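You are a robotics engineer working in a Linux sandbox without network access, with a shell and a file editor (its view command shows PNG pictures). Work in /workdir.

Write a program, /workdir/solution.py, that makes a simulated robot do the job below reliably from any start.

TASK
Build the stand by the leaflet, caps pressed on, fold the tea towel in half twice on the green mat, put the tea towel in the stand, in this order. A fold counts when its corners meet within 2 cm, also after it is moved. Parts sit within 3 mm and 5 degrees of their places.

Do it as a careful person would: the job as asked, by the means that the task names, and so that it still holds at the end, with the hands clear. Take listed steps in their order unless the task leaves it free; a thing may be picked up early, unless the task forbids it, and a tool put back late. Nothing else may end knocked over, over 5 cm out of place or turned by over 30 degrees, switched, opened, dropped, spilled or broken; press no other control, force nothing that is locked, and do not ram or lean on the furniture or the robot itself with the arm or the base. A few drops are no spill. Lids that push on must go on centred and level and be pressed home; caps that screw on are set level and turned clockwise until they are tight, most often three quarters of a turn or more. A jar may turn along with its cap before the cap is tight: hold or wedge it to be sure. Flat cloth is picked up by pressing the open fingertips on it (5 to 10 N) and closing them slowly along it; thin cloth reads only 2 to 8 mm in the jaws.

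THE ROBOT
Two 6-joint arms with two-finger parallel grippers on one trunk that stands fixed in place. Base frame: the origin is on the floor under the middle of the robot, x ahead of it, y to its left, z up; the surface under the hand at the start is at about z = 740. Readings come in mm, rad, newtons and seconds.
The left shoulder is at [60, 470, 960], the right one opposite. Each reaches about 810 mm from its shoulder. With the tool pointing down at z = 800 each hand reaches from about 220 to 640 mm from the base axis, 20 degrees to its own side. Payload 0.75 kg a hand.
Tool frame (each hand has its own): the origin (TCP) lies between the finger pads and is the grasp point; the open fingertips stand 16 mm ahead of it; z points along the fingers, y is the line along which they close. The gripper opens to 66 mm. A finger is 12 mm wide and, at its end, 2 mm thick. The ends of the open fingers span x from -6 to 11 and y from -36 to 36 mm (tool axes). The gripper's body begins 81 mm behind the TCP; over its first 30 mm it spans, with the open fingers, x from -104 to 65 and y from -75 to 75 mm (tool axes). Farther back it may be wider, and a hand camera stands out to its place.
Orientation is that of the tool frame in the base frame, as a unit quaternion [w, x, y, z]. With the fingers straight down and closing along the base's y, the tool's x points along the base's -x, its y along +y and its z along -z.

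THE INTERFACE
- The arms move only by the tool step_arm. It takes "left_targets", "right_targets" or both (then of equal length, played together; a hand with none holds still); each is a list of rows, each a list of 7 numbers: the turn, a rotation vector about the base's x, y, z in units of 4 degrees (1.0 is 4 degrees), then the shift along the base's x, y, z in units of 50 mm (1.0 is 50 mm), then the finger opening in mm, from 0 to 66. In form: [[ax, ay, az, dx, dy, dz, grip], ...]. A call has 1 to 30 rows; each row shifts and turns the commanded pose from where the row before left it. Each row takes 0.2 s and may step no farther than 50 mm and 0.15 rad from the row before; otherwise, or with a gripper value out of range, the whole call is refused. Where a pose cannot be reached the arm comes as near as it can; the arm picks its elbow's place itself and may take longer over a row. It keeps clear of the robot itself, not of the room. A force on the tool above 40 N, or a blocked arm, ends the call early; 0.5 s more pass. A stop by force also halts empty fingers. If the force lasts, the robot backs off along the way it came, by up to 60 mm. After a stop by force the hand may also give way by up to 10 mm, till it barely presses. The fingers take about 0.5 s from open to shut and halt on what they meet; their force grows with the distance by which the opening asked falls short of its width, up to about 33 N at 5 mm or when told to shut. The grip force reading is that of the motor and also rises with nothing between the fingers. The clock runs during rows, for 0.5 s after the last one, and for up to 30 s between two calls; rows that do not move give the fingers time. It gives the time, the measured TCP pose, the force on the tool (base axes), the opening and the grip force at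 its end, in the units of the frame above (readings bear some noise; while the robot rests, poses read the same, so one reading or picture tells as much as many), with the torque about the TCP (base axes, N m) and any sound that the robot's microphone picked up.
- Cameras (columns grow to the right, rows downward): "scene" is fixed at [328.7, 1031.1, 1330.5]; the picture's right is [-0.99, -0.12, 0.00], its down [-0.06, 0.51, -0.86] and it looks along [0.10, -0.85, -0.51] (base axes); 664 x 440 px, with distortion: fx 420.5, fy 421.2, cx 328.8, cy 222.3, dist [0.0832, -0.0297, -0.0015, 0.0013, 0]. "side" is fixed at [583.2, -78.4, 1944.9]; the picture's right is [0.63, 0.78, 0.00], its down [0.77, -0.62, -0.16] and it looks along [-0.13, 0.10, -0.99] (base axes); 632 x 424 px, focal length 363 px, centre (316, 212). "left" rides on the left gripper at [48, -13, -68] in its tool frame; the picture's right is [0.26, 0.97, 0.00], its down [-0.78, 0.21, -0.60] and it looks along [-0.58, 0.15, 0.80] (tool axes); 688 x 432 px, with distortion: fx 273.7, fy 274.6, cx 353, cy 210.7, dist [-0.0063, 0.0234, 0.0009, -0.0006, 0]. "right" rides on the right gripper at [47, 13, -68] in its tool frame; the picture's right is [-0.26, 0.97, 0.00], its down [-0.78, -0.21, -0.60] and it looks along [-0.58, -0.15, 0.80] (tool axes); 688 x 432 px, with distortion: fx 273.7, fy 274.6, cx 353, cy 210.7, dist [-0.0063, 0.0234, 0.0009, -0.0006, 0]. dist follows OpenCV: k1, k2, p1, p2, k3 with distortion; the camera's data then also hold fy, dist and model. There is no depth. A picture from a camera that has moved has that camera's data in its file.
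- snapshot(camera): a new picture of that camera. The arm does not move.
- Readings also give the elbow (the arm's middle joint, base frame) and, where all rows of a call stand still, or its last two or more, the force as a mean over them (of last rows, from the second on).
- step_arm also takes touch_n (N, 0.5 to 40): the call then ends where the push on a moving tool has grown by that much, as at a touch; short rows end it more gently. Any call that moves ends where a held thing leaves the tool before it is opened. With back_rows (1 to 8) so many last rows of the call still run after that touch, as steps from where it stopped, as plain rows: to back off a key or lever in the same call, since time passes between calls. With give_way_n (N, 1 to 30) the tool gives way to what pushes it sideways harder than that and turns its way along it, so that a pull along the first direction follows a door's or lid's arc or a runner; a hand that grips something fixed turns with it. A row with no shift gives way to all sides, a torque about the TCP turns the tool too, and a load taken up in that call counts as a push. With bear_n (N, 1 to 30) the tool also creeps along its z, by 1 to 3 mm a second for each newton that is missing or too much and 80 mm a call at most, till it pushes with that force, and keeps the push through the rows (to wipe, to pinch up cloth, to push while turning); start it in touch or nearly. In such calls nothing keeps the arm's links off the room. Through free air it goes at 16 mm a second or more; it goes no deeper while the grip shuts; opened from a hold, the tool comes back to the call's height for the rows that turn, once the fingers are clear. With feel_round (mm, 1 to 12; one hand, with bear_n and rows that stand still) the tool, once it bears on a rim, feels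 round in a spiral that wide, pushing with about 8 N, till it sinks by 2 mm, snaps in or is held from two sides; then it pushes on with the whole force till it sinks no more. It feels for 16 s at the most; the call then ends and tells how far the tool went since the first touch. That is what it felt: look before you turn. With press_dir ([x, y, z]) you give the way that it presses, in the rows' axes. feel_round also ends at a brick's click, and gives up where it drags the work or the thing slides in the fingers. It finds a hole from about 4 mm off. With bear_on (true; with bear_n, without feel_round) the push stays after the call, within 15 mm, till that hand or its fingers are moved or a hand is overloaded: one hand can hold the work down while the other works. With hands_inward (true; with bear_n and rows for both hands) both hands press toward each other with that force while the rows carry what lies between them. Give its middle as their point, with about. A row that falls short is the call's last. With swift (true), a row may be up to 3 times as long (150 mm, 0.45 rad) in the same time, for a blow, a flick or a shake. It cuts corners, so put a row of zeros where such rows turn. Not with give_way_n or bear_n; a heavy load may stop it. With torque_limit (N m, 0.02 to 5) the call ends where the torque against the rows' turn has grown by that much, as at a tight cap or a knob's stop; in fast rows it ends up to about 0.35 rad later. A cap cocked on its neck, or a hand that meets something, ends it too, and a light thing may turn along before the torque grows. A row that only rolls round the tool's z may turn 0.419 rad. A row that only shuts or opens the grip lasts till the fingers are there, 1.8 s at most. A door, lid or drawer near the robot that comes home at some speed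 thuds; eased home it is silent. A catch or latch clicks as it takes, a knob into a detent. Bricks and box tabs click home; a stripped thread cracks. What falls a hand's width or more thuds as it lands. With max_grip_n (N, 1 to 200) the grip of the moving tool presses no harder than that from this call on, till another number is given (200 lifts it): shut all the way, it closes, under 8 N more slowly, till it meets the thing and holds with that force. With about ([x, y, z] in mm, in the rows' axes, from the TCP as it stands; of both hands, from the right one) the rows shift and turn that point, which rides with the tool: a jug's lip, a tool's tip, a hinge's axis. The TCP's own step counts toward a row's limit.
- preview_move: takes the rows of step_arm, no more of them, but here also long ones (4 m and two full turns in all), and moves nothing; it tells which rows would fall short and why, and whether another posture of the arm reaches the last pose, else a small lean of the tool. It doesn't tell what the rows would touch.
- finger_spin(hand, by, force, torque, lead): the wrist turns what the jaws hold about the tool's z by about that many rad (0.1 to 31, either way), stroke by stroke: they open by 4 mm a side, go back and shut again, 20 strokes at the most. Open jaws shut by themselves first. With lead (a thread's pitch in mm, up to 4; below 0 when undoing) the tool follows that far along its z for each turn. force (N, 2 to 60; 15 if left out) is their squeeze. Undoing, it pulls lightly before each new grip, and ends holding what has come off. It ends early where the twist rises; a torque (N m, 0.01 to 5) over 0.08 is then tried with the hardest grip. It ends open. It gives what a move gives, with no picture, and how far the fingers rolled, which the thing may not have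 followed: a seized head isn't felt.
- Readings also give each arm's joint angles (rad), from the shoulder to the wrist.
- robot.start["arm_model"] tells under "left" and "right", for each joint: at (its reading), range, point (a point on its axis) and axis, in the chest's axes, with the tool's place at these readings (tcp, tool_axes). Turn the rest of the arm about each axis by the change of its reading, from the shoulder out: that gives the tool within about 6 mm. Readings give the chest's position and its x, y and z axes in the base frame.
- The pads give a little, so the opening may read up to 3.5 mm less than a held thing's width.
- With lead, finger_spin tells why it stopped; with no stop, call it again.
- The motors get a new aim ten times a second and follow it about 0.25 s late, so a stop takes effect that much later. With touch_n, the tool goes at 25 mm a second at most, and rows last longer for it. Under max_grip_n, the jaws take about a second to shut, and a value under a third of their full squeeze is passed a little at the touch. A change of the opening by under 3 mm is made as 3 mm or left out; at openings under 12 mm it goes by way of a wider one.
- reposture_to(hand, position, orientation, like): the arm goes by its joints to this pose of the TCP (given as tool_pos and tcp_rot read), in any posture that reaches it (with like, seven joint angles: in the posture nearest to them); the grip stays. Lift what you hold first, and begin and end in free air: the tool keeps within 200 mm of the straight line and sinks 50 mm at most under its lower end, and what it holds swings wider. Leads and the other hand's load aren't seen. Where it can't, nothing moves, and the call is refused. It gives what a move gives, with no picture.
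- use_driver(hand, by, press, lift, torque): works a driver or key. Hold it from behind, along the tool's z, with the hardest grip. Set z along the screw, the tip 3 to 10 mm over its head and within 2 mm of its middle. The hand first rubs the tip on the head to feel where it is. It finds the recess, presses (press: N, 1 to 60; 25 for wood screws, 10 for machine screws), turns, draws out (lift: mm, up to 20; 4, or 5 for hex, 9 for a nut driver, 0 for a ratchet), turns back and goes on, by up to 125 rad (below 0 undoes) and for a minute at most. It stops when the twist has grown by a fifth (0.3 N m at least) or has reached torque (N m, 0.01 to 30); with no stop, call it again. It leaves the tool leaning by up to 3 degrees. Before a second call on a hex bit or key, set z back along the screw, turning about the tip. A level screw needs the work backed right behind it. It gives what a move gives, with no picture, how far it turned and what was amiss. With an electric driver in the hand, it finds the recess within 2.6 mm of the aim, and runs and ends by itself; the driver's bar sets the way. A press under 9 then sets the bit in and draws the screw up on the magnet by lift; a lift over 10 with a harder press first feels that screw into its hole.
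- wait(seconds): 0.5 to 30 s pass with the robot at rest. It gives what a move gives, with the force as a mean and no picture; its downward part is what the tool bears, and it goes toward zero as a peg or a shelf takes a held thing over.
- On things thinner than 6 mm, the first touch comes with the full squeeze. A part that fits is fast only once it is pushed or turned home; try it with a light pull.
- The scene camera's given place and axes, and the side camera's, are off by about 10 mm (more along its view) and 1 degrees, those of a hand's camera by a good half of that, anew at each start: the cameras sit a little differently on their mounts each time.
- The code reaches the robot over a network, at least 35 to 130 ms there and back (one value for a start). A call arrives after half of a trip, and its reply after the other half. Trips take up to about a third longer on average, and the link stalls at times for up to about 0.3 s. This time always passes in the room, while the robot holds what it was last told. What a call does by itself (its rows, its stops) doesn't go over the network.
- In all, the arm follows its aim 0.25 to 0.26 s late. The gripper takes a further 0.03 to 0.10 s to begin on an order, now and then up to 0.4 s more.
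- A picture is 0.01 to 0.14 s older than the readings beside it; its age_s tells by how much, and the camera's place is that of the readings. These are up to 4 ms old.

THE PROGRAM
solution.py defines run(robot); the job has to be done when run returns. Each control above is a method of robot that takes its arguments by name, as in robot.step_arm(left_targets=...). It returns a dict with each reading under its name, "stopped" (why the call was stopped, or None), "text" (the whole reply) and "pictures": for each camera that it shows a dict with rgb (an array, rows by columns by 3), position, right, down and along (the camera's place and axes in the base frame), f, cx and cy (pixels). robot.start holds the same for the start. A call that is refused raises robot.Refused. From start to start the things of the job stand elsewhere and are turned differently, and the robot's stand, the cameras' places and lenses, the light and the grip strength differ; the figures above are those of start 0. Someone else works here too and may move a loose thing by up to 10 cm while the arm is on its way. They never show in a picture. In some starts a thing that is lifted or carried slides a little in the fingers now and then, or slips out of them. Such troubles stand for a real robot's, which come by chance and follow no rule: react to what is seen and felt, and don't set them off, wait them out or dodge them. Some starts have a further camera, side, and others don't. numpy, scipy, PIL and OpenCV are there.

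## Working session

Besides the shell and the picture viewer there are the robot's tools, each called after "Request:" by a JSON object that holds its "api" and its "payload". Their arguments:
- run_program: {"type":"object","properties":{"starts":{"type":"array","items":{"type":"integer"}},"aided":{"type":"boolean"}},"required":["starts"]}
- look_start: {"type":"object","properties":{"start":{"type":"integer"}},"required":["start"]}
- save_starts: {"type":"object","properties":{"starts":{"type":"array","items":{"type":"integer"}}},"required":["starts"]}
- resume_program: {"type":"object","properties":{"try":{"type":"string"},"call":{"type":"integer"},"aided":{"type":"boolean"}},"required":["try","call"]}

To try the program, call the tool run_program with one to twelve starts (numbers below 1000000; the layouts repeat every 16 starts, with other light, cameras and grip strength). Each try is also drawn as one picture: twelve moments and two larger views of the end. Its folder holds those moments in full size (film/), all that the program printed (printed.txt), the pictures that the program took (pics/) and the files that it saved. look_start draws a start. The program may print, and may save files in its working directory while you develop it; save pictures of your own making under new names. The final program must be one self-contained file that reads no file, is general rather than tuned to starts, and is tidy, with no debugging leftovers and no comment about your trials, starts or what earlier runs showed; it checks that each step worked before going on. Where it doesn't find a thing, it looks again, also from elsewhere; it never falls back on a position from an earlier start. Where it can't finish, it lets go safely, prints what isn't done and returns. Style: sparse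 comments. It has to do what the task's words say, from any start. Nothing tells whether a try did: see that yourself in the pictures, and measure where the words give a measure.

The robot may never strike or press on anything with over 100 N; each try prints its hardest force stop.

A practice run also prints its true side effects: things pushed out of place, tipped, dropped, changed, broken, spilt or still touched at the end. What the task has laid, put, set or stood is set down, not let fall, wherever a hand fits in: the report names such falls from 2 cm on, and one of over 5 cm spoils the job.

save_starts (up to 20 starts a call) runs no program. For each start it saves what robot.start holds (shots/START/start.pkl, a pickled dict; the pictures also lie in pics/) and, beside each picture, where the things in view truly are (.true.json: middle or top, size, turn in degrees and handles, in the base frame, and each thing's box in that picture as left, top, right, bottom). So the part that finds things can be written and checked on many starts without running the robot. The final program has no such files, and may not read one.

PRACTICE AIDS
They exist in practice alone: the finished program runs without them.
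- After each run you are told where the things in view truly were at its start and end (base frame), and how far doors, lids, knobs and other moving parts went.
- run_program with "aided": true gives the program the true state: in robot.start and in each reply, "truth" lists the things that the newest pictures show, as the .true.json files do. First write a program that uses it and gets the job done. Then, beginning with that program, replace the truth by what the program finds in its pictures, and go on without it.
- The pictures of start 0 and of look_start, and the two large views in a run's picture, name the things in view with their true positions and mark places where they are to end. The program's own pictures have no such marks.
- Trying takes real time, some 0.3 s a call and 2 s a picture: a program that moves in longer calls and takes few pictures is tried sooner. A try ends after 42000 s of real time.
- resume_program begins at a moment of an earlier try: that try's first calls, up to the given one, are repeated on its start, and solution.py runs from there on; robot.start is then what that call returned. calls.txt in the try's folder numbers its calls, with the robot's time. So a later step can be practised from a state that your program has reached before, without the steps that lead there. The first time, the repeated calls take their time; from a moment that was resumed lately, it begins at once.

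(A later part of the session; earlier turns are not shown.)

View /workdir/view/a.png

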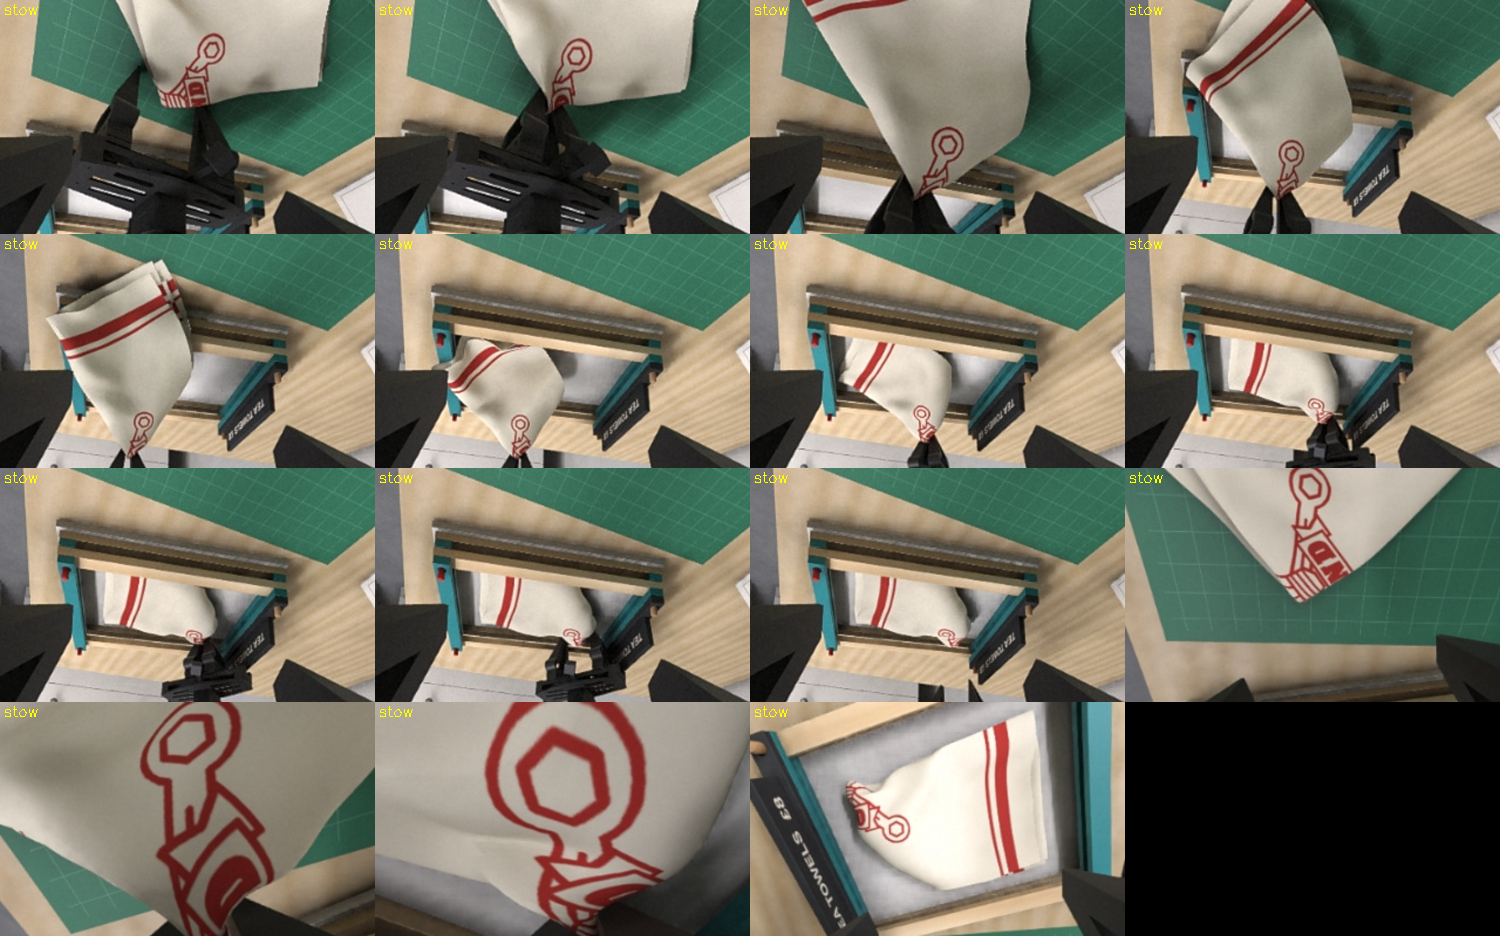

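```bash
cd /workdir/dev
python3 - <<'E'
import re,glob,json,numpy as np
np.set_printoptions(precision=0,suppress=True,linewidth=200)
for d in sorted(glob.glob('../runs/105_*'))+sorted(glob.glob('../runs/095_*')):
    L=open(d+'/log.txt').read().split('\n')
    def pk(tag):
        q=[l for l in L if l.startswith('PEEK') and f' {tag} ' in l]
        return np.array(json.loads(re.search(r'\[\[.*?\]\]',q[-1])[0])) if q else None
    e,l=pk('edge'),pk('laid1')
    if l is None: continue
    far=[x for x in L if x.startswith('FAR edge')][-1]; nums=[np.array(s.split(),float) for s in re.findall(r'\[(.*?)\]',far)]
    rel=[x for x in L if x.startswith('released')][0]; r=[np.array(s.split(),float) for s in re.findall(r'\[(.*?)\]',rel)]
    pin=[x.split() for x in L if x.startswith('PINCH')]; pl=[np.array(re.findall(r'\[(.*?)\]',x)[1].split(),float) for x in L if x.startswith('PINCH')]
    print(d[-12:],'gap',(l[3]-l[0])[:2],(l[2]-l[1])[:2],'lowermoved',(l-e)[:2,:2].ravel(),'measerr',nums[2],'rel',r[1][:2],r[2][:2],'pitch',pin[0][2],pin[1][2],'pinchlag',pl[0][:2],pl[1][:2])
for s in range(16):
    T={}
    for f in glob.glob(f'../shots/{s}/pics/*.true.json')+glob.glob(f'../shots/{s}/*.true.json'):
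        j=json.load(open(f))
        for t in (j if isinstance(j,list) else j.get('things',j.get('truth'))): T.setdefault(t['name'],t)
    st=T['stand']; m=T['green mat']; c=np.array(st.get('middle',st.get('top')))[:2]; a=np.radians(st['turn_deg' if 'turn_deg' in st else [k for k in st if 'turn' in k][0]]+90)
    y=np.array([-np.sin(a),np.cos(a)]); g=c+100*y; sg=g+190*y
    print(s,'mat',np.array(m['top'])[:2],'stand',c,round(np.degrees(a)),'gate',g,'stage',sg,round(np.linalg.norm(sg-[60,-470])),'end',round(np.linalg.norm(c+80*np.array([y[1],-y[0]])-50*y-[60,-470])))
E
```

```text
105_start105 gap [-5  4] [12  9] lowermoved [ 6  2 -1  1] measerr [-2. -1. -1. -5.] rel [ -2. -15.] [-2. 17.] pitch 12.5 15.0 pinchlag [7. 6.] [10. -5.]
105_start109 gap [-12  -5] [2 3] lowermoved [ 6 10 -3  9] measerr [6. 4. 9. 3.] rel [ -1. -12.] [-4. 13.] pitch 0.0 5.0 pinchlag [6. 6.] [ 7. -6.]
105_start114 gap [-5 -2] [6 5] lowermoved [11  8 -4  6] measerr [ 3.  0.  0. -3.] rel [ -4. -14.] [-3. 15.] pitch 30.0 0.0 pinchlag [7. 5.] [ 8. -8.]
105_start121 gap [-5  5] [15 13] lowermoved [ 4  1 -1 -2] measerr [ 1. -2. -2. -6.] rel [ -2. -14.] [-1. 14.] pitch 10.0 15.0 pinchlag [7. 6.] [ 9. -9.]
105_start125 gap [-10  -3] [3 4] lowermoved [ 7  8 -1  7] measerr [ 6.  5. 10.  3.] rel [ -0. -13.] [-3. 12.] pitch 0.0 5.0 pinchlag [8. 6.] [ 8. -5.]
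105_start130 gap [-5 -1] [8 8] lowermoved [11  6 -2  3] measerr [ 5. -1.  0. -4.] rel [ -3. -15.] [-1. 14.] pitch 27.5 2.5 pinchlag [7. 5.] [  9. -10.]
105_start137 gap [-5 -3] [2 2] lowermoved [ 6 10  0  8] measerr [-0. -1. -1. -6.] rel [ -1. -12.] [-4. 14.] pitch 12.5 12.5 pinchlag [8. 7.] [ 8. -8.]
105_start141 gap [-11  -3] [4 5] lowermoved [ 6  7 -2  6] measerr [8. 4. 9. 2.] rel [ -3. -16.] [-3. 13.] pitch 0.0 5.0 pinchlag [7. 6.] [ 8. -6.]
/095_start18 gap [-7  1] [13  8] lowermoved [ 9  8 -3  6] measerr [ 3. -1.  1. -4.] rel [ -3. -15.] [-2. 15.] pitch 30.0 0.0 pinchlag [7. 5.] [ 8. -8.]
/095_start25 gap [-9  1] [7 7] lowermoved [ 6  6 -2  6] measerr [-2. -2. -3. -6.] rel [ -2. -13.] [-2. 14.] pitch 12.5 15.0 pinchlag [8. 6.] [ 9. -8.]
/095_start29 gap [-4 -8] [ 2 -3] lowermoved [1 1 1 1] measerr [ 6.  4. 11.  2.] rel [ -3. -17.] [-2. 11.] pitch 0.0 7.5 pinchlag [7. 5.] [ 8. -6.]
/095_start34 gap [-8  0] [7 7] lowermoved [14  7 -3  6] measerr [ 6. -1.  1. -3.] rel [ -2. -15.] [-2. 15.] pitch 30.0 2.5 pinchlag [7. 5.] [  8. -10.]
/095_start41 gap [-8  2] [10  7] lowermoved [ 7  7 -3  4] measerr [-0. -1. -2. -6.] rel [ -2. -14.] [-3. 15.] pitch 10.0 12.5 pinchlag [7. 5.] [ 7. -9.]
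/095_start45 gap [-9 -8] [-1 -3] lowermoved [2 2 0 1] measerr [ 6.  5. 11.  2.] rel [ -3. -14.] [-3. 12.] pitch 0.0 5.0 pinchlag [6. 7.] [ 8. -6.]
/095_start50 gap [-46  -1] [25 30] lowermoved [ 32  32 -12  47] measerr [ 4. -0.  0. -3.] rel [ -5. -15.] [-3. 14.] pitch 27.5 5.0 pinchlag [7. 6.] [ 7. -9.]
/095_start57 gap [-8  2] [10  9] lowermoved [ 8  7 -2  4] measerr [-1. -2. -1. -5.] rel [ -3. -16.] [-3. 15.] pitch 10.0 12.5 pinchlag [6. 6.] [ 8. -9.]
/095_start61 gap [-6 -6] [ 0 -2] lowermoved [0 1 0 2] measerr [ 6.  5. 10.  4.] rel [ -2. -16.] [-3. 11.] pitch 0.0 7.5 pinchlag [6. 7.] [ 7. -5.]Traceback (most recent call last):
  File "<stdin>", line 19, in <module>
IndexError: too many indices for array: array is 0-dimensional, but 1 were indexed
```

```bash
cd /workdir/dev; cat > things.py <<'E'
import glob,json,numpy as np
def things(s):
    T={}
    for f in glob.glob(f'/workdir/shots/{s}/**/*.true.json',recursive=True):
        j=json.load(open(f))
        for t in (j if isinstance(j,list) else [v for v in j.values() if isinstance(v,list)][0]):
            T.setdefault(t['name'],{}).update(t)
    return T
E
python3 - <<'E'
from things import *
np.set_printoptions(precision=0,suppress=True,linewidth=200)
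T=things(0); print({k:v for k,v in T['stand'].items()}); print(T['tea towel']); print(list(T))
E
```

```text
{'name': 'stand', 'centre': [499.0, -344.0, 779.0], 'size': [180.0, 240.0], 'yaw': -98.0, 'tilt': 0, 'foot_top_z': [740.0, 819.0], 'box': [-32, -1, 67, 130], 'top': [499.0, -344.0, 752.0]}
{'name': 'tea towel', 'centre': [433.0, 32.0, 741.0], 'corners': [[262.0, -134.0, 733.0], [532.0, -190.0, 741.0], [599.0, 205.0, 741.0], [327.0, 261.0, 741.0]], 'top_z': 742.0, 'own_corners': [[327.0, 261.0, 741.0], [262.0, -134.0, 733.0], [532.0, -190.0, 741.0], [599.0, 205.0, 741.0]], 'lies_open': 1.0, 'box': [92, -20, 452, 246]}
['stand', 'long slat', 'short slat', 'price board', 'dowel cap', 'tea towel', 'green mat']
```

```bash
cd /workdir/dev; python3 - <<'E'
from things import *
np.set_printoptions(precision=0,suppress=True,linewidth=200)
for s in range(16):
    T=things(s)
    st=T['stand']; m=T['green mat']; c=np.array(st['top'])[:2]; a=np.radians(st['yaw']+90)
    y=np.array([-np.sin(a),np.cos(a)]); g=c+100*y; sg=g+190*y; x=np.array([y[1],-y[0]])
    d=lambda p: round(np.linalg.norm(p-[60,-470]))
    print(s,'mat',np.array(m['top'])[:2],'stand',c,round(np.degrees(a)),'gate',g,'stage',sg,d(sg),'end',d(c+80*x-50*y),'A',d(c-85*x+60*y),'cap',g-130*x,'post',g+130*x, 'towel',T['tea towel']['centre'][:2])
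E
cat lib.py | head -60; cat ../src/c_shot.py | sed -n 1,110p
```

```text
0 mat [485.  30.] stand [ 499. -344.] -8 gate [ 513. -245.] stage [539. -57.] 633 end 515 A 413 cap [ 384. -227.] post [ 642. -263.] towel [433.0, 32.0]
1 mat [435. -70.] stand [ 416. -447.] 2 gate [ 413. -347.] stage [ 406. -157.] 466 end 438 A 281 cap [ 283. -352.] post [ 542. -343.] towel [420.0, -58.0]
2 mat [485. -70.] stand [ 503. -452.] -2 gate [ 506. -352.] stage [ 513. -162.] 548 end 522 A 369 cap [ 377. -348.] post [ 636. -357.] towel [490.0, -91.0]
3 mat [435.  30.] stand [ 405. -316.] -4 gate [ 412. -216.] stage [425. -27.] 574 end 433 A 344 cap [ 282. -207.] post [ 542. -225.] towel [377.0, 69.0]
4 mat [435.  30.] stand [ 430. -313.] -4 gate [ 437. -213.] stage [450. -24.] 593 end 458 A 365 cap [ 307. -204.] post [ 567. -222.] towel [420.0, 69.0]
5 mat [ 485. -120.] stand [ 500. -488.] -7 gate [ 512. -389.] stage [ 535. -200.] 547 end 519 A 367 cap [ 383. -373.] post [ 641. -405.] towel [446.0, -78.0]
6 mat [435.  30.] stand [ 431. -323.] 14 gate [ 407. -226.] stage [361. -42.] 523 end 476 A 330 cap [ 281. -257.] post [ 533. -195.] towel [361.0, 25.0]
7 mat [ 435. -120.] stand [ 449. -460.] 20 gate [ 415. -366.] stage [ 350. -187.] 405 end 481 A 291 cap [ 293. -410.] post [ 537. -322.] towel [411.0, -118.0]
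8 mat [435. -20.] stand [ 429. -386.] 21 gate [ 393. -293.] stage [ 325. -115.] 443 end 466 A 290 cap [ 272. -339.] post [ 515. -246.] towel [408.0, -51.0]
9 mat [485. -20.] stand [ 501. -383.] 13 gate [ 479. -286.] stage [ 436. -100.] 527 end 533 A 367 cap [ 352. -315.] post [ 605. -256.] towel [525.0, -4.0]
10 mat [435. -20.] stand [ 441. -409.] 1 gate [ 439. -309.] stage [ 436. -119.] 514 end 462 A 318 cap [ 309. -311.] post [ 569. -307.] towel [415.0, -22.0]
11 mat [435.  30.] stand [ 446. -311.] -2 gate [ 449. -211.] stage [456. -21.] 599 end 476 A 376 cap [ 320. -207.] post [ 579. -216.] towel [456.0, 2.0]
12 mat [485. -70.] stand [ 481. -457.] 11 gate [ 462. -359.] stage [ 426. -172.] 472 end 509 A 331 cap [ 334. -384.] post [ 590. -334.] towel [481.0, -37.0]
13 mat [435.  30.] stand [ 410. -343.] 1 gate [ 408. -243.] stage [405. -53.] 541 end 438 A 323 cap [ 278. -245.] post [ 538. -241.] towel [412.0, -16.0]
14 mat [435. -20.] stand [ 426. -362.] 11 gate [ 407. -264.] stage [371. -77.] 501 end 460 A 310 cap [ 279. -289.] post [ 535. -239.] towel [418.0, 38.0]
15 mat [485.  30.] stand [ 499. -368.] -23 gate [ 538. -276.] stage [ 612. -101.] 664 end 494 A 429 cap [ 418. -225.] post [ 658. -327.] towel [481.0, -11.0]
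import sys,glob,types,pickle,numpy as np,cv2
sol=types.ModuleType('sol'); sys.modules['sol']=sol
exec(compile(''.join(open(f).read() for f in sorted(glob.glob('/workdir/src/*.py'))),'/workdir/dev/_all.py','exec'),sol.__dict__)
open('/workdir/dev/_all.py','w').write(''.join(open(f).read() for f in sorted(glob.glob('/workdir/src/*.py'))))
from sol import *
np.set_printoptions(precision=2,suppress=True,linewidth=200)
def start(s): return pickle.load(open(f'/workdir/shots/{s%16}/start.pkl','rb'))
def rundir(r): return glob.glob(f'/workdir/runs/{r}')[0] if '/' not in r else r
def records(r,kind=None):
    out=[]
    with open(rundir(r)+'/log.pkl','rb') as f:
        while True:
            try: e=pickle.load(f)
            except Exception: break
            if kind is None or e[0]==kind:
                un=lambda x: x if x.ndim==3 else cv2.imdecode(x,1)[...,::-1].copy()
                if e[0]=='shot': e[4]['rgb']=un(e[4]['rgb'])
                if e[0]=='peek': e=e[:3]+(un(e[3]),)
                out.append(e)
    return out
_S0=None
_T={}
def tints(r):
    if r not in _T:
        S=shots(r,'cal',False); _T[r]={}
        for h in ('left','right'):
            Q=[s for s in S if s.arm.name==h]
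            if Q:
                for s in Q: s.arm=Q[0].arm
                balance(Q[0].arm,Q,np.array([430,0,741.])); _T[r][h]=Q[0].arm.tint
    return _T[r]
PAL=np.array([[0,0,0],[70,70,70],[255,0,0],[0,200,220],[0,130,0],[220,160,60],[255,255,255]],np.uint8)
def shots(r,tag=None,tint=True):
    global _S0
    _S0=_S0 or start(0); out=[]
    E=records(r,'shot'); last={e[3]:e[5] for e in E}
    for _,n,t,h,pic,err,mount,op,truth in E:
        if not err.any(): err=last[h]
        if tag is not None and not t.startswith(tag): continue
        a=Arm(h,_S0); a.errors=err; a.mount=mount; a.opening=op
        a.tint=[e for e in E if e[3]==h][-1][4]['tint'] if 'tint' in pic else tints(r).get(h,a.tint) if tint else a.tint
        s=Shot(pic,a); s.tag=t; s.n=n; s.truth=truth; out.append(s)
    return out
def grid(ims,fn='/workdir/view/a.png',cols=2,scale=1,labels=None):
    ims=[np.ascontiguousarray(i if i.ndim==3 else np.dstack([i]*3)) for i in ims]
    if scale!=1: ims=[cv2.resize(i,None,fx=scale,fy=scale,interpolation=cv2.INTER_AREA if scale<1 else cv2.INTER_CUBIC) for i in ims]
    H=max(i.shape[0] for i in ims);W=max(i.shape[1] for i in ims)
    out=np.zeros((H*((len(ims)+cols-1)//cols),W*min(cols,len(ims)),3),np.uint8)
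    for k,i in enumerate(ims):
        y,x=k//cols*H,k%cols*W; out[y:y+i.shape[0],x:x+i.shape[1]]=i
        if labels: cv2.putText(out,str(labels[k]),(x+3,y+14),0,0.5,(255,255,0),1)
    cv2.imwrite(fn,out[:,:,::-1])
def dots(im,uv,c=(0,255,0),r=1):
    for u in np.reshape(uv,(-1,2)):
        if np.abs(u).max()<3000: cv2.circle(im,(int(round(u[0]*16)),int(round(u[1]*16))),int(r*16),c,-1,cv2.LINE_AA,4)
def truth_things(s):
    import json
    seen={}
    for f in glob.glob(f'/workdir/shots/{s%16}/pics/*.true.json'):
        for t in json.load(open(f))['things']: seen[(t['name'],tuple(t.get('centre',t.get('top'))))]=t


# ---------------------------------------------------------------- pictures

UNSEEN, DARK, RED, TEAL, GREEN, WOOD, PALE = range(7)
CREAM = np.array([1.04, 1.0, 0.89])
FINGER = (np.array([[8.5, 0, 16.5], [8.5, 2.5, 16.5], [-6.5, 0, 16], [-34, 8, -46], [-30, 10, -80],
                    [20, 24, -36], [16, 11, -21], [10, 60, -70]]),
          np.array([[17, 18, -29], [17, 45, -33], [14, 75, -44], [20, 10, -62], [10, 60, -70]]))


class Shot:
    """A picture of a hand camera, with the camera's calibrated pose."""

    def __init__(self, picture, arm):
        self.arm, self.opening = arm, arm.opening
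        self.rgb = np.ascontiguousarray(picture['rgb'])
        self.lens = np.array([[picture['f'], 0, picture['cx']], [0, picture.get('fy', picture['f']), picture['cy']], [0, 0, 1]])
        self.dist = np.array(picture.get('dist', np.zeros(5)), float)
        self.read = arm.ik(camera_pose(picture) @ inverse(arm.mount))
        self.locate()
        self.smooth = cv2.GaussianBlur(self.rgb.astype(np.float32), (0, 0), 0.6)
        self.clear = self.beside_fingers()

    def locate(self):
        self.camera = self.arm.true_camera(self.read)
        self.tool = self.arm.fk(self.read + self.arm.offsets(self.read))

    def beside_fingers(self):
        mask = np.ones(self.rgb.shape[:2], np.uint8)
        for hull, side in itertools.product(FINGER, (-1, 1)):
            local = apply(inverse(self.camera) @ self.tool, (hull + [0, self.opening / 2, 0]) * [1, side, 1])
            pixels = local[:, :2] / np.maximum(local[:, 2:], 2) * np.diag(self.lens)[:2] + self.lens[:2, 2]
            cv2.fillConvexPoly(mask, cv2.convexHull(pixels.round().astype(np.int32)), 0)
        return cv2.erode(mask, np.ones((5, 5)), borderValue=0)

    def cover(self, solids, pose):
        """The pixels that convex solids, each given by points on it, cover at pose."""
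        mask = np.zeros_like(self.clear)
        for points in solids:
            points = apply(pose, points)
            ahead = points[(points - self.camera[:3, 3]) @ self.camera[:3, 2] > 10]
            if len(ahead):
                cv2.fillConvexPoly(mask, cv2.convexHull((8 * self.project(ahead)).round().astype(np.int32)), 1, shift=3)
        return mask

    def without(self, solids, pose):
        """The same picture with the pixels of those solids left out."""
        other = copy.copy(self)
        other.clear = self.clear & (1 - cv2.dilate(self.cover(solids, pose), np.ones((15, 15))))
        other.__dict__.pop('colours', None)
        return other

    def colours(self):
        """The colour class of each pixel."""
        red, green, blue = np.moveaxis(self.smooth * self.arm.tint + 1, -1, 0)
        bright = green > 0.5 * np.percentile(green[self.clear > 0], 95)
        warm = np.log(red / blue)
        classes = np.select(
            [(red > 1.7 * green) & (red > 45), (red < 0.68 * green) & (blue > 0.87 * green) & (green > 30),
             (red < 0.72 * green) & (green > 30), (warm > 0.24) & (red > green) & (red > 60), bright & (red > 0.92 * green)],
            [RED, TEAL, GREEN, WOOD, PALE], DARK)
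        return classes.astype(np.uint8) * self.clear

    def colour_at(self, points):
        return lookup(self.colours, self.project(points), cv2.INTER_NEAREST)

    def project(self, points):
        """Pixels of points in the base frame; far outside the picture for points beside or behind it."""
        local = (np.asarray(points, float) - self.camera[:3, 3]) @ self.camera[:3, :3]
        depth = np.maximum(local[..., 2], 1e-3)
        x, y = np.clip(local[..., 0] / depth, -3, 3), np.clip(local[..., 1] / depth, -3, 3)
        k1, k2, p1, p2, k3 = self.dist
        r2 = np.minimum(x * x + y * y, 3.0)
        radial = 1 + r2 * (k1 + r2 * (k2 + r2 * k3))
        u = x * radial + 2 * p1 * x * y + p2 * (r2 + 2 * x * x)
        v = y * radial + p1 * (r2 + 2 * y * y) + 2 * p2 * x * y
        pixels = np.stack([u * self.lens[0, 0] + self.lens[0, 2], v * self.lens[1, 1] + self.lens[1, 2]], -1)
        return np.where(local[..., 2:] > 1, pixels, -1e4)

    def rays(self, pixels):
        flat = cv2.undistortPoints(np.asarray(pixels, float).reshape(-1, 1, 2), self.lens, self.dist)[:, 0]
        return np.c_[flat, np.ones(len(flat))] @ self.camera[:3, :3].T

    def on_plane(self, pixels, z):
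        rays = self.rays(pixels)
        return self.camera[:3, 3] + rays * ((z - self.camera[2, 3]) / np.minimum(rays[:, 2:], -1e-3))


def lookup(image, pixels, smooth=cv2.INTER_LINEAR):
    """Values of an image at pixels of any shape; zero outside it."""
    grid = np.asarray(pixels, np.float32)
    flat = grid if grid.ndim == 3 else grid.reshape(-1, 1, 2)
    return cv2.remap(image, flat, None, smooth).reshape(grid.shape[:-1] + image.shape[2:])


class Chart:
    """A level grid of points, for seeing pictures as from straight above."""

    def __init__(self, low, high, cell):
        self.low, self.cell = np.array(low[:2], float), cell
        self.x, self.y = np.meshgrid(np.arange(low[0], high[0], cell), np.arange(low[1], high[1], cell))

    def pixels(self, shot, z):
        return shot.project(np.stack([self.x, self.y, np.full_like(self.x, z)], -1))

    def colours(self, shots, z):
        """Colour classes at height z, each from the picture that sees the spot best."""
        classes, best = np.zeros(self.x.shape, np.uint8), np.full(self.x.shape, np.inf)
```

```bash
cd /workdir/dev; grep -A12 -E "^STUB" ../runs/079_start28/log.txt ../runs/033_start12/log.txt ../runs/079_start22/log.txt ../runs/076_start22/log.txt -h | grep -v -E "shot|settle" | cut -c1-150 | head -20; grep -h -E "touch|press|PROUD|CAPPED|STUB" ../runs/079_start28/log.txt ../runs/033_start12/log.txt ../runs/079_start22/log.txt | grep -A9 STUB | cut -c1-130 | head -70; grep -E "board|HELD|SLID|TROUBLE|pivot" ../runs/079_start25/log.txt | tail -42 | cut -c1-130
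```

```text
STUB [-0.1  0.5  0. ] 0.91 in hand [ 0.01 -0.05  0.  ] 0.97
      home [ 1.52  0.32  1.19 -0.11] [1 1 1 0 1 1]
      home [ 0.22  0.28 -0.18  0.12] [0 0 0 0 0 0]
   touch [-0.21  0.02 -0.27] [1.  0.  1.8]
   press 3 [-0.22  0.19 -0.6 ] [ 0.11  0.11 -0.01] [ 0.9 -0.4  2.4]
   press 5 [-0.24  0.05 -0.31] [-0.01  0.12 -0.01] [ 1.5 -0.5 10.2]
   press 7 [-0.24  0.05 -0.1 ] [-0.01  0.12 -0.01] [ 0.8  0.1 10.2]
   press 10 [-0.24 -0.04 -0.1 ] [-0.01  0.12 -0.01] [-0.4  0.5 13.8]
   press 14 [-0.65 -0.04 -0.68] [-0.01  0.24 -0.02] [ 0.1  0.6 17.8]
   press 18 [-4.7  -0.02 -5.87] [ 0.63  1.11 -0.13] [ 2.5 -2.7  7.5]
   press 22 [-6.68 -0.35 -6.43] [ 0.51  1.47 -0.15] [-1.2 -2.9 17.6]
   press 2 [-6.78 -0.35 -0.1 ] [ 0.51  1.48 -0.27] [ 1.  -2.6 16.4]
   SOUND 736 heard: thud, thud, thud, thud
--
STUB [-0.4  0.1  0. ] 0.91 in hand [-0.84  0.71 -0.06] 0.97
      home [0.42 0.39 0.83 0.17] [1 1 1 0 1 0]
      home [ 0.21 -0.31 -0.45 -0.07] [0 0 0 0 0 0]
   touch [0.16 0.37 1.  ] [-1.1  0.   5.6]
   press 3 [ 0.37 -0.16 -0.01] [-0.15 -0.33 -0.01] [-0.2  0.   7.4]
   press 5 [ 0.57 -0.26 -0.22] [-0.15 -0.45  0.1 ] [ 0.5 -0.7 10.4]
STUB [-0.1  0.5  0. ] 0.91 in hand [ 0.01 -0.05  0.  ] 0.97
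   touch [-0.21  0.02 -0.27] [1.  0.  1.8]
   press 3 [-0.22  0.19 -0.6 ] [ 0.11  0.11 -0.01] [ 0.9 -0.4  2.4]
   press 5 [-0.24  0.05 -0.31] [-0.01  0.12 -0.01] [ 1.5 -0.5 10.2]
   press 7 [-0.24  0.05 -0.1 ] [-0.01  0.12 -0.01] [ 0.8  0.1 10.2]
   press 10 [-0.24 -0.04 -0.1 ] [-0.01  0.12 -0.01] [-0.4  0.5 13.8]
   press 14 [-0.65 -0.04 -0.68] [-0.01  0.24 -0.02] [ 0.1  0.6 17.8]
   press 18 [-4.7  -0.02 -5.87] [ 0.63  1.11 -0.13] [ 2.5 -2.7  7.5]
   press 22 [-6.68 -0.35 -6.43] [ 0.51  1.47 -0.15] [-1.2 -2.9 17.6]
   press 2 [-6.78 -0.35 -0.1 ] [ 0.51  1.48 -0.27] [ 1.  -2.6 16.4]
STUB [-0.4  0.1  0. ] 0.91 in hand [-0.84  0.71 -0.06] 0.97
   touch [0.16 0.37 1.  ] [-1.1  0.   5.6]
   press 3 [ 0.37 -0.16 -0.01] [-0.15 -0.33 -0.01] [-0.2  0.   7.4]
   press 5 [ 0.57 -0.26 -0.22] [-0.15 -0.45  0.1 ] [ 0.5 -0.7 10.4]
   press 7 [ 0.67 -0.36 -0.1 ] [-0.15 -0.45  0.1 ] [ 0.  -0.2 13.8]
   press 10 [-1.37  0.25 -5.26] [-0.01  0.24  0.21] [ 3.3 -1.3  1.6]
   press 14 [-2.    0.33 -4.59] [-0.02  0.24  0.2 ] [ 2.4 -0.5  9.8]
   press 18 [-1.48 -0.34 -1.52] [ 0.1  -0.    0.31] [-2.   0.6 23.7]
   press 2 [-1.5  -0.37 -0.21] [-0.03  0.01  0.31] [-0.2  0.  26.7]
CAPPED [-0.73  1.73 -5.93]
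--
STUB [ 0.  -1.4  0. ] 0.88 in hand [-0.22  0.12 -0.02] 0.96
   touch [ 0.2  -0.45  0.06] [1.2 0.4 2.2]
   press 3 [-0.19 -0.22 -0.67] [-0.09  0.01  0.11] [1.8 0.2 2.4]
   press 6 [-0.19  0.09 -1.47] [0.03 0.12 0.11] [ 3.  -1.4  5.3]
   press 10 [-3.77  1.68 -5.42] [0.4  0.91 0.1 ] [ 3.4 -0.6  2.1]
   press 14 [-3.59  1.46 -3.53] [0.39 0.68 0.21] [ 1.1 -0.4 14.6]
   press 18 [-3.51  0.84 -0.93] [0.26 0.57 0.21] [-0.3  1.4 23.9]
   press 22 [-3.11  0.83 -0.32] [0.26 0.46 0.21] [-1.6  0.  28. ]
   press 26 [-3.71  1.34 -4.5 ] [0.51 0.91 0.32] [ 2.2 -2.1 21.2]
   press 26 [-3.92  0.95 -1.5 ] [0.51 0.9  0.31] [-1.2  0.6 30. ]
--
STUB [0.  0.2 0. ] 0.93 in hand [ 0.32 -0.62  0.03] 0.96
   touch [-0.46  0.03 -0.01] [ 2.1 -0.2  1.9]
   press 3 [-0.85  0.33 -1.04] [ 0.08 -0.25 -0.12] [1.2 2.4 2.7]
   press 6 [-0.83  0.89 -1.22] [ 0.1  -0.36 -0.13] [4.8 1.7 2.7]
   press 10 [-1.96  0.27 -2.89] [0.05 0.22 0.02] [4.  1.4 2. ]
   press 14 [-4.7  -0.89 -4.18] [-0.12  0.77  0.22] [ 3.1  1.1 10.6]
   press 18 [-4.2  -0.82 -2.2 ] [-0.13  0.77  0.11] [ 1.1 -0.6 18.9]
   press 22 [-3.91 -1.58 -2.62] [-0.22  0.62  0.21] [ 1.4 -1.2 23.7]
   press 26 [-3.91 -1.51 -1.9 ] [-0.22  0.62  0.21] [ 0.9 -0.5 26.5]
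   press 26 [-4.   -1.52 -1.3 ] [-0.22  0.62  0.35] [-0.1 -0.5 29.4]
--
STUB [-0.5 -0.5  0. ] 0.95 in hand [-1.58 -0.03 -0.1 ] 0.97
   touch [ 0.03 -0.38  0.88] [-0.6 -0.7  9.3]
   press 3 [ 0.76 -0.13 -0.13] [ 0.08 -0.22  0.03] [ 0.   0.4 11.3]
   press 5 [ 0.78  0.23 -1.5 ] [ 0.01 -0.36  0.05] [ 2.3 -0.2  4.3]
   press 7 [-0.31 -0.32 -2.18] [-0.11 -0.26  0.18] [ 2.8 -1.   2.8]
   press 10 [-1.05  0.04 -3.18] [-0.03  0.1   0.08] [3.8 0.3 2.7]
   press 14 [-0.85  0.27 -1.69] [-0.04  0.2  -0.02] [ 2.9  0.2 13.1]
   press 18 [-0.3   0.19 -1.18] [-0.26  0.15  0.1 ] [ 4.6  1.9 16. ]
   press 22 [ 0.01  0.27 -1.8 ] [-0.33  0.02  0.35] [ 5.3 -0.2 18.3]
   press 2 [ 0.28  0.3  -0.52] [-0.21  0.05  0.35] [ 6.4  1.3 15.1]
--
STUB [-0.7  0.   0. ] 0.94 in hand [0.24 0.09 0.02] 0.96
   touch [-0.32 -0.29  0.08] [0.1 0.3 2.2]
   press 3 [-0.33 -0.13 -0.4 ] [ 0.18 -0.01  0.03] [2.6 1.7 2.5]
   press 5 [-0.02 -0.31 -0.78] [ 0.09 -0.06  0.19] [1.  0.7 5. ]
   press 7 [ 0.1  -0.28 -0.29] [ 0.05 -0.23  0.19] [2.3 1.9 3.3]
   press 10 [-0.3  -0.76 -2.7 ] [0.05 0.06 0.21] [3.7 3.2 1.6]
   press 14 [-2.42 -2.66 -5.22] [-0.48  0.55  0.25] [3.  1.7 2.4]
   press 18 [-1.91 -2.68 -2.02] [-0.34  0.37  0.27] [-0.1  0.2 17. ]
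   press 2 [-1.81 -2.58 -0.  ] [-0.34  0.37  0.27] [ 0.6  1.2 16.9]
CAPPED [-3.13 -2.21 -2.19]
   board [ 525.7  -576.55  739.24] 0.7609015 0.39
BAR price board [ 525.7  -576.55  739.24] 12.17 0.76 1
TAKE right price board 6.8 [-2.26  1.68 47.88] [-0.  0.]
HELD [-2.26  0.   47.88] 0.12 [-0.47  0.02] 0.26856643
TROUBLE 723 a price board does not lie in the hand as it should | add take_to_mount
   board [ 529.86 -577.21  740.43] 0.6806699 0.4
BAR price board [ 529.86 -577.21  740.43] 12.17 0.68 1
TAKE right price board 6.8 [-1.7  -1.24 47.13] [-0.  0.]
HELD [-1.7  -0.18 47.12] -0.14 [-0.35 -0.01] 0.35633537
      pivot 0.33 0.36788106
      pivot 1.69 0.39065507
SLID
   board [ 526.08 -580.85  738.67] 0.72635955 0.43
BAR price board [ 526.08 -580.85  738.67] 11.63 0.73 1
TAKE right price board 6.8 [-1.13 -1.26 47.31] [-0.  0.]
HELD [-1.13 -0.21 47.31] -0.26 [-0.2  -0.01] 0.22393066
TROUBLE 774 a price board does not lie in the hand as it should | add take_to_mount
   board [ 526.28 -581.01  739.01] 0.67238516 0.43
BAR price board [ 526.28 -581.01  739.01] 11.87 0.67 1
TAKE right price board 6.8 [ 0.42 -0.86 47.27] [-0.  0.]
HELD [ 0.42  0.15 47.27] -0.15 [-0.34  0.01] 0.17210418
TROUBLE 793 a price board does not lie in the hand as it should | add take_to_mount
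   board [ 524.33 -580.68  739.4 ] 0.597881 0.41
BAR price board [ 524.33 -580.68  739.4 ] 12.59 0.6 1
TAKE right price board 6.8 [-1.45 -1.67 46.89] [-0.  0.]
HELD [-1.45 -0.17 46.89] -0.06 [-0.49  0.  ] 0.30145377
      pivot 1.83 0.3169119
      pivot 1.62 0.24168274
      pivot -0.17 0.16027544
PECK price board 0 [-7.6 -0.2] -2.0 [ 0.54 -0.44 -0.3  -0.44] [ 0.79 -0.56  1.11 -0.56] [-4.9 -0.3  2.5]
   board [ 523.17 -581.55  738.99] 0.7560781 0.43
BAR price board [ 523.17 -581.55  738.99] 12.06 0.76 1
TAKE right price board 6.8 [-1.64  0.82 46.62] [-0.  0.]
HELD [-1.64 -0.02 46.62] 0.26 [-0.21  0.02] 0.31934968
      pivot -0.2 0.30382988
      pivot -1.38 0.1737575
SLID
   board [ 527.91 -582.45  740.07] 0.7240473 0.4
BAR price board [ 527.91 -582.45  740.07] 11.44 0.72 1
TAKE right price board 6.8 [-1.86 -1.94 46.  ] [-0.  0.]
HELD [-1.86 -0.02 46.  ] -0.22 [-0.49  0.01] 0.2754355
TROUBLE 880 a price board does not lie in the hand as it should | add take_to_mount
```

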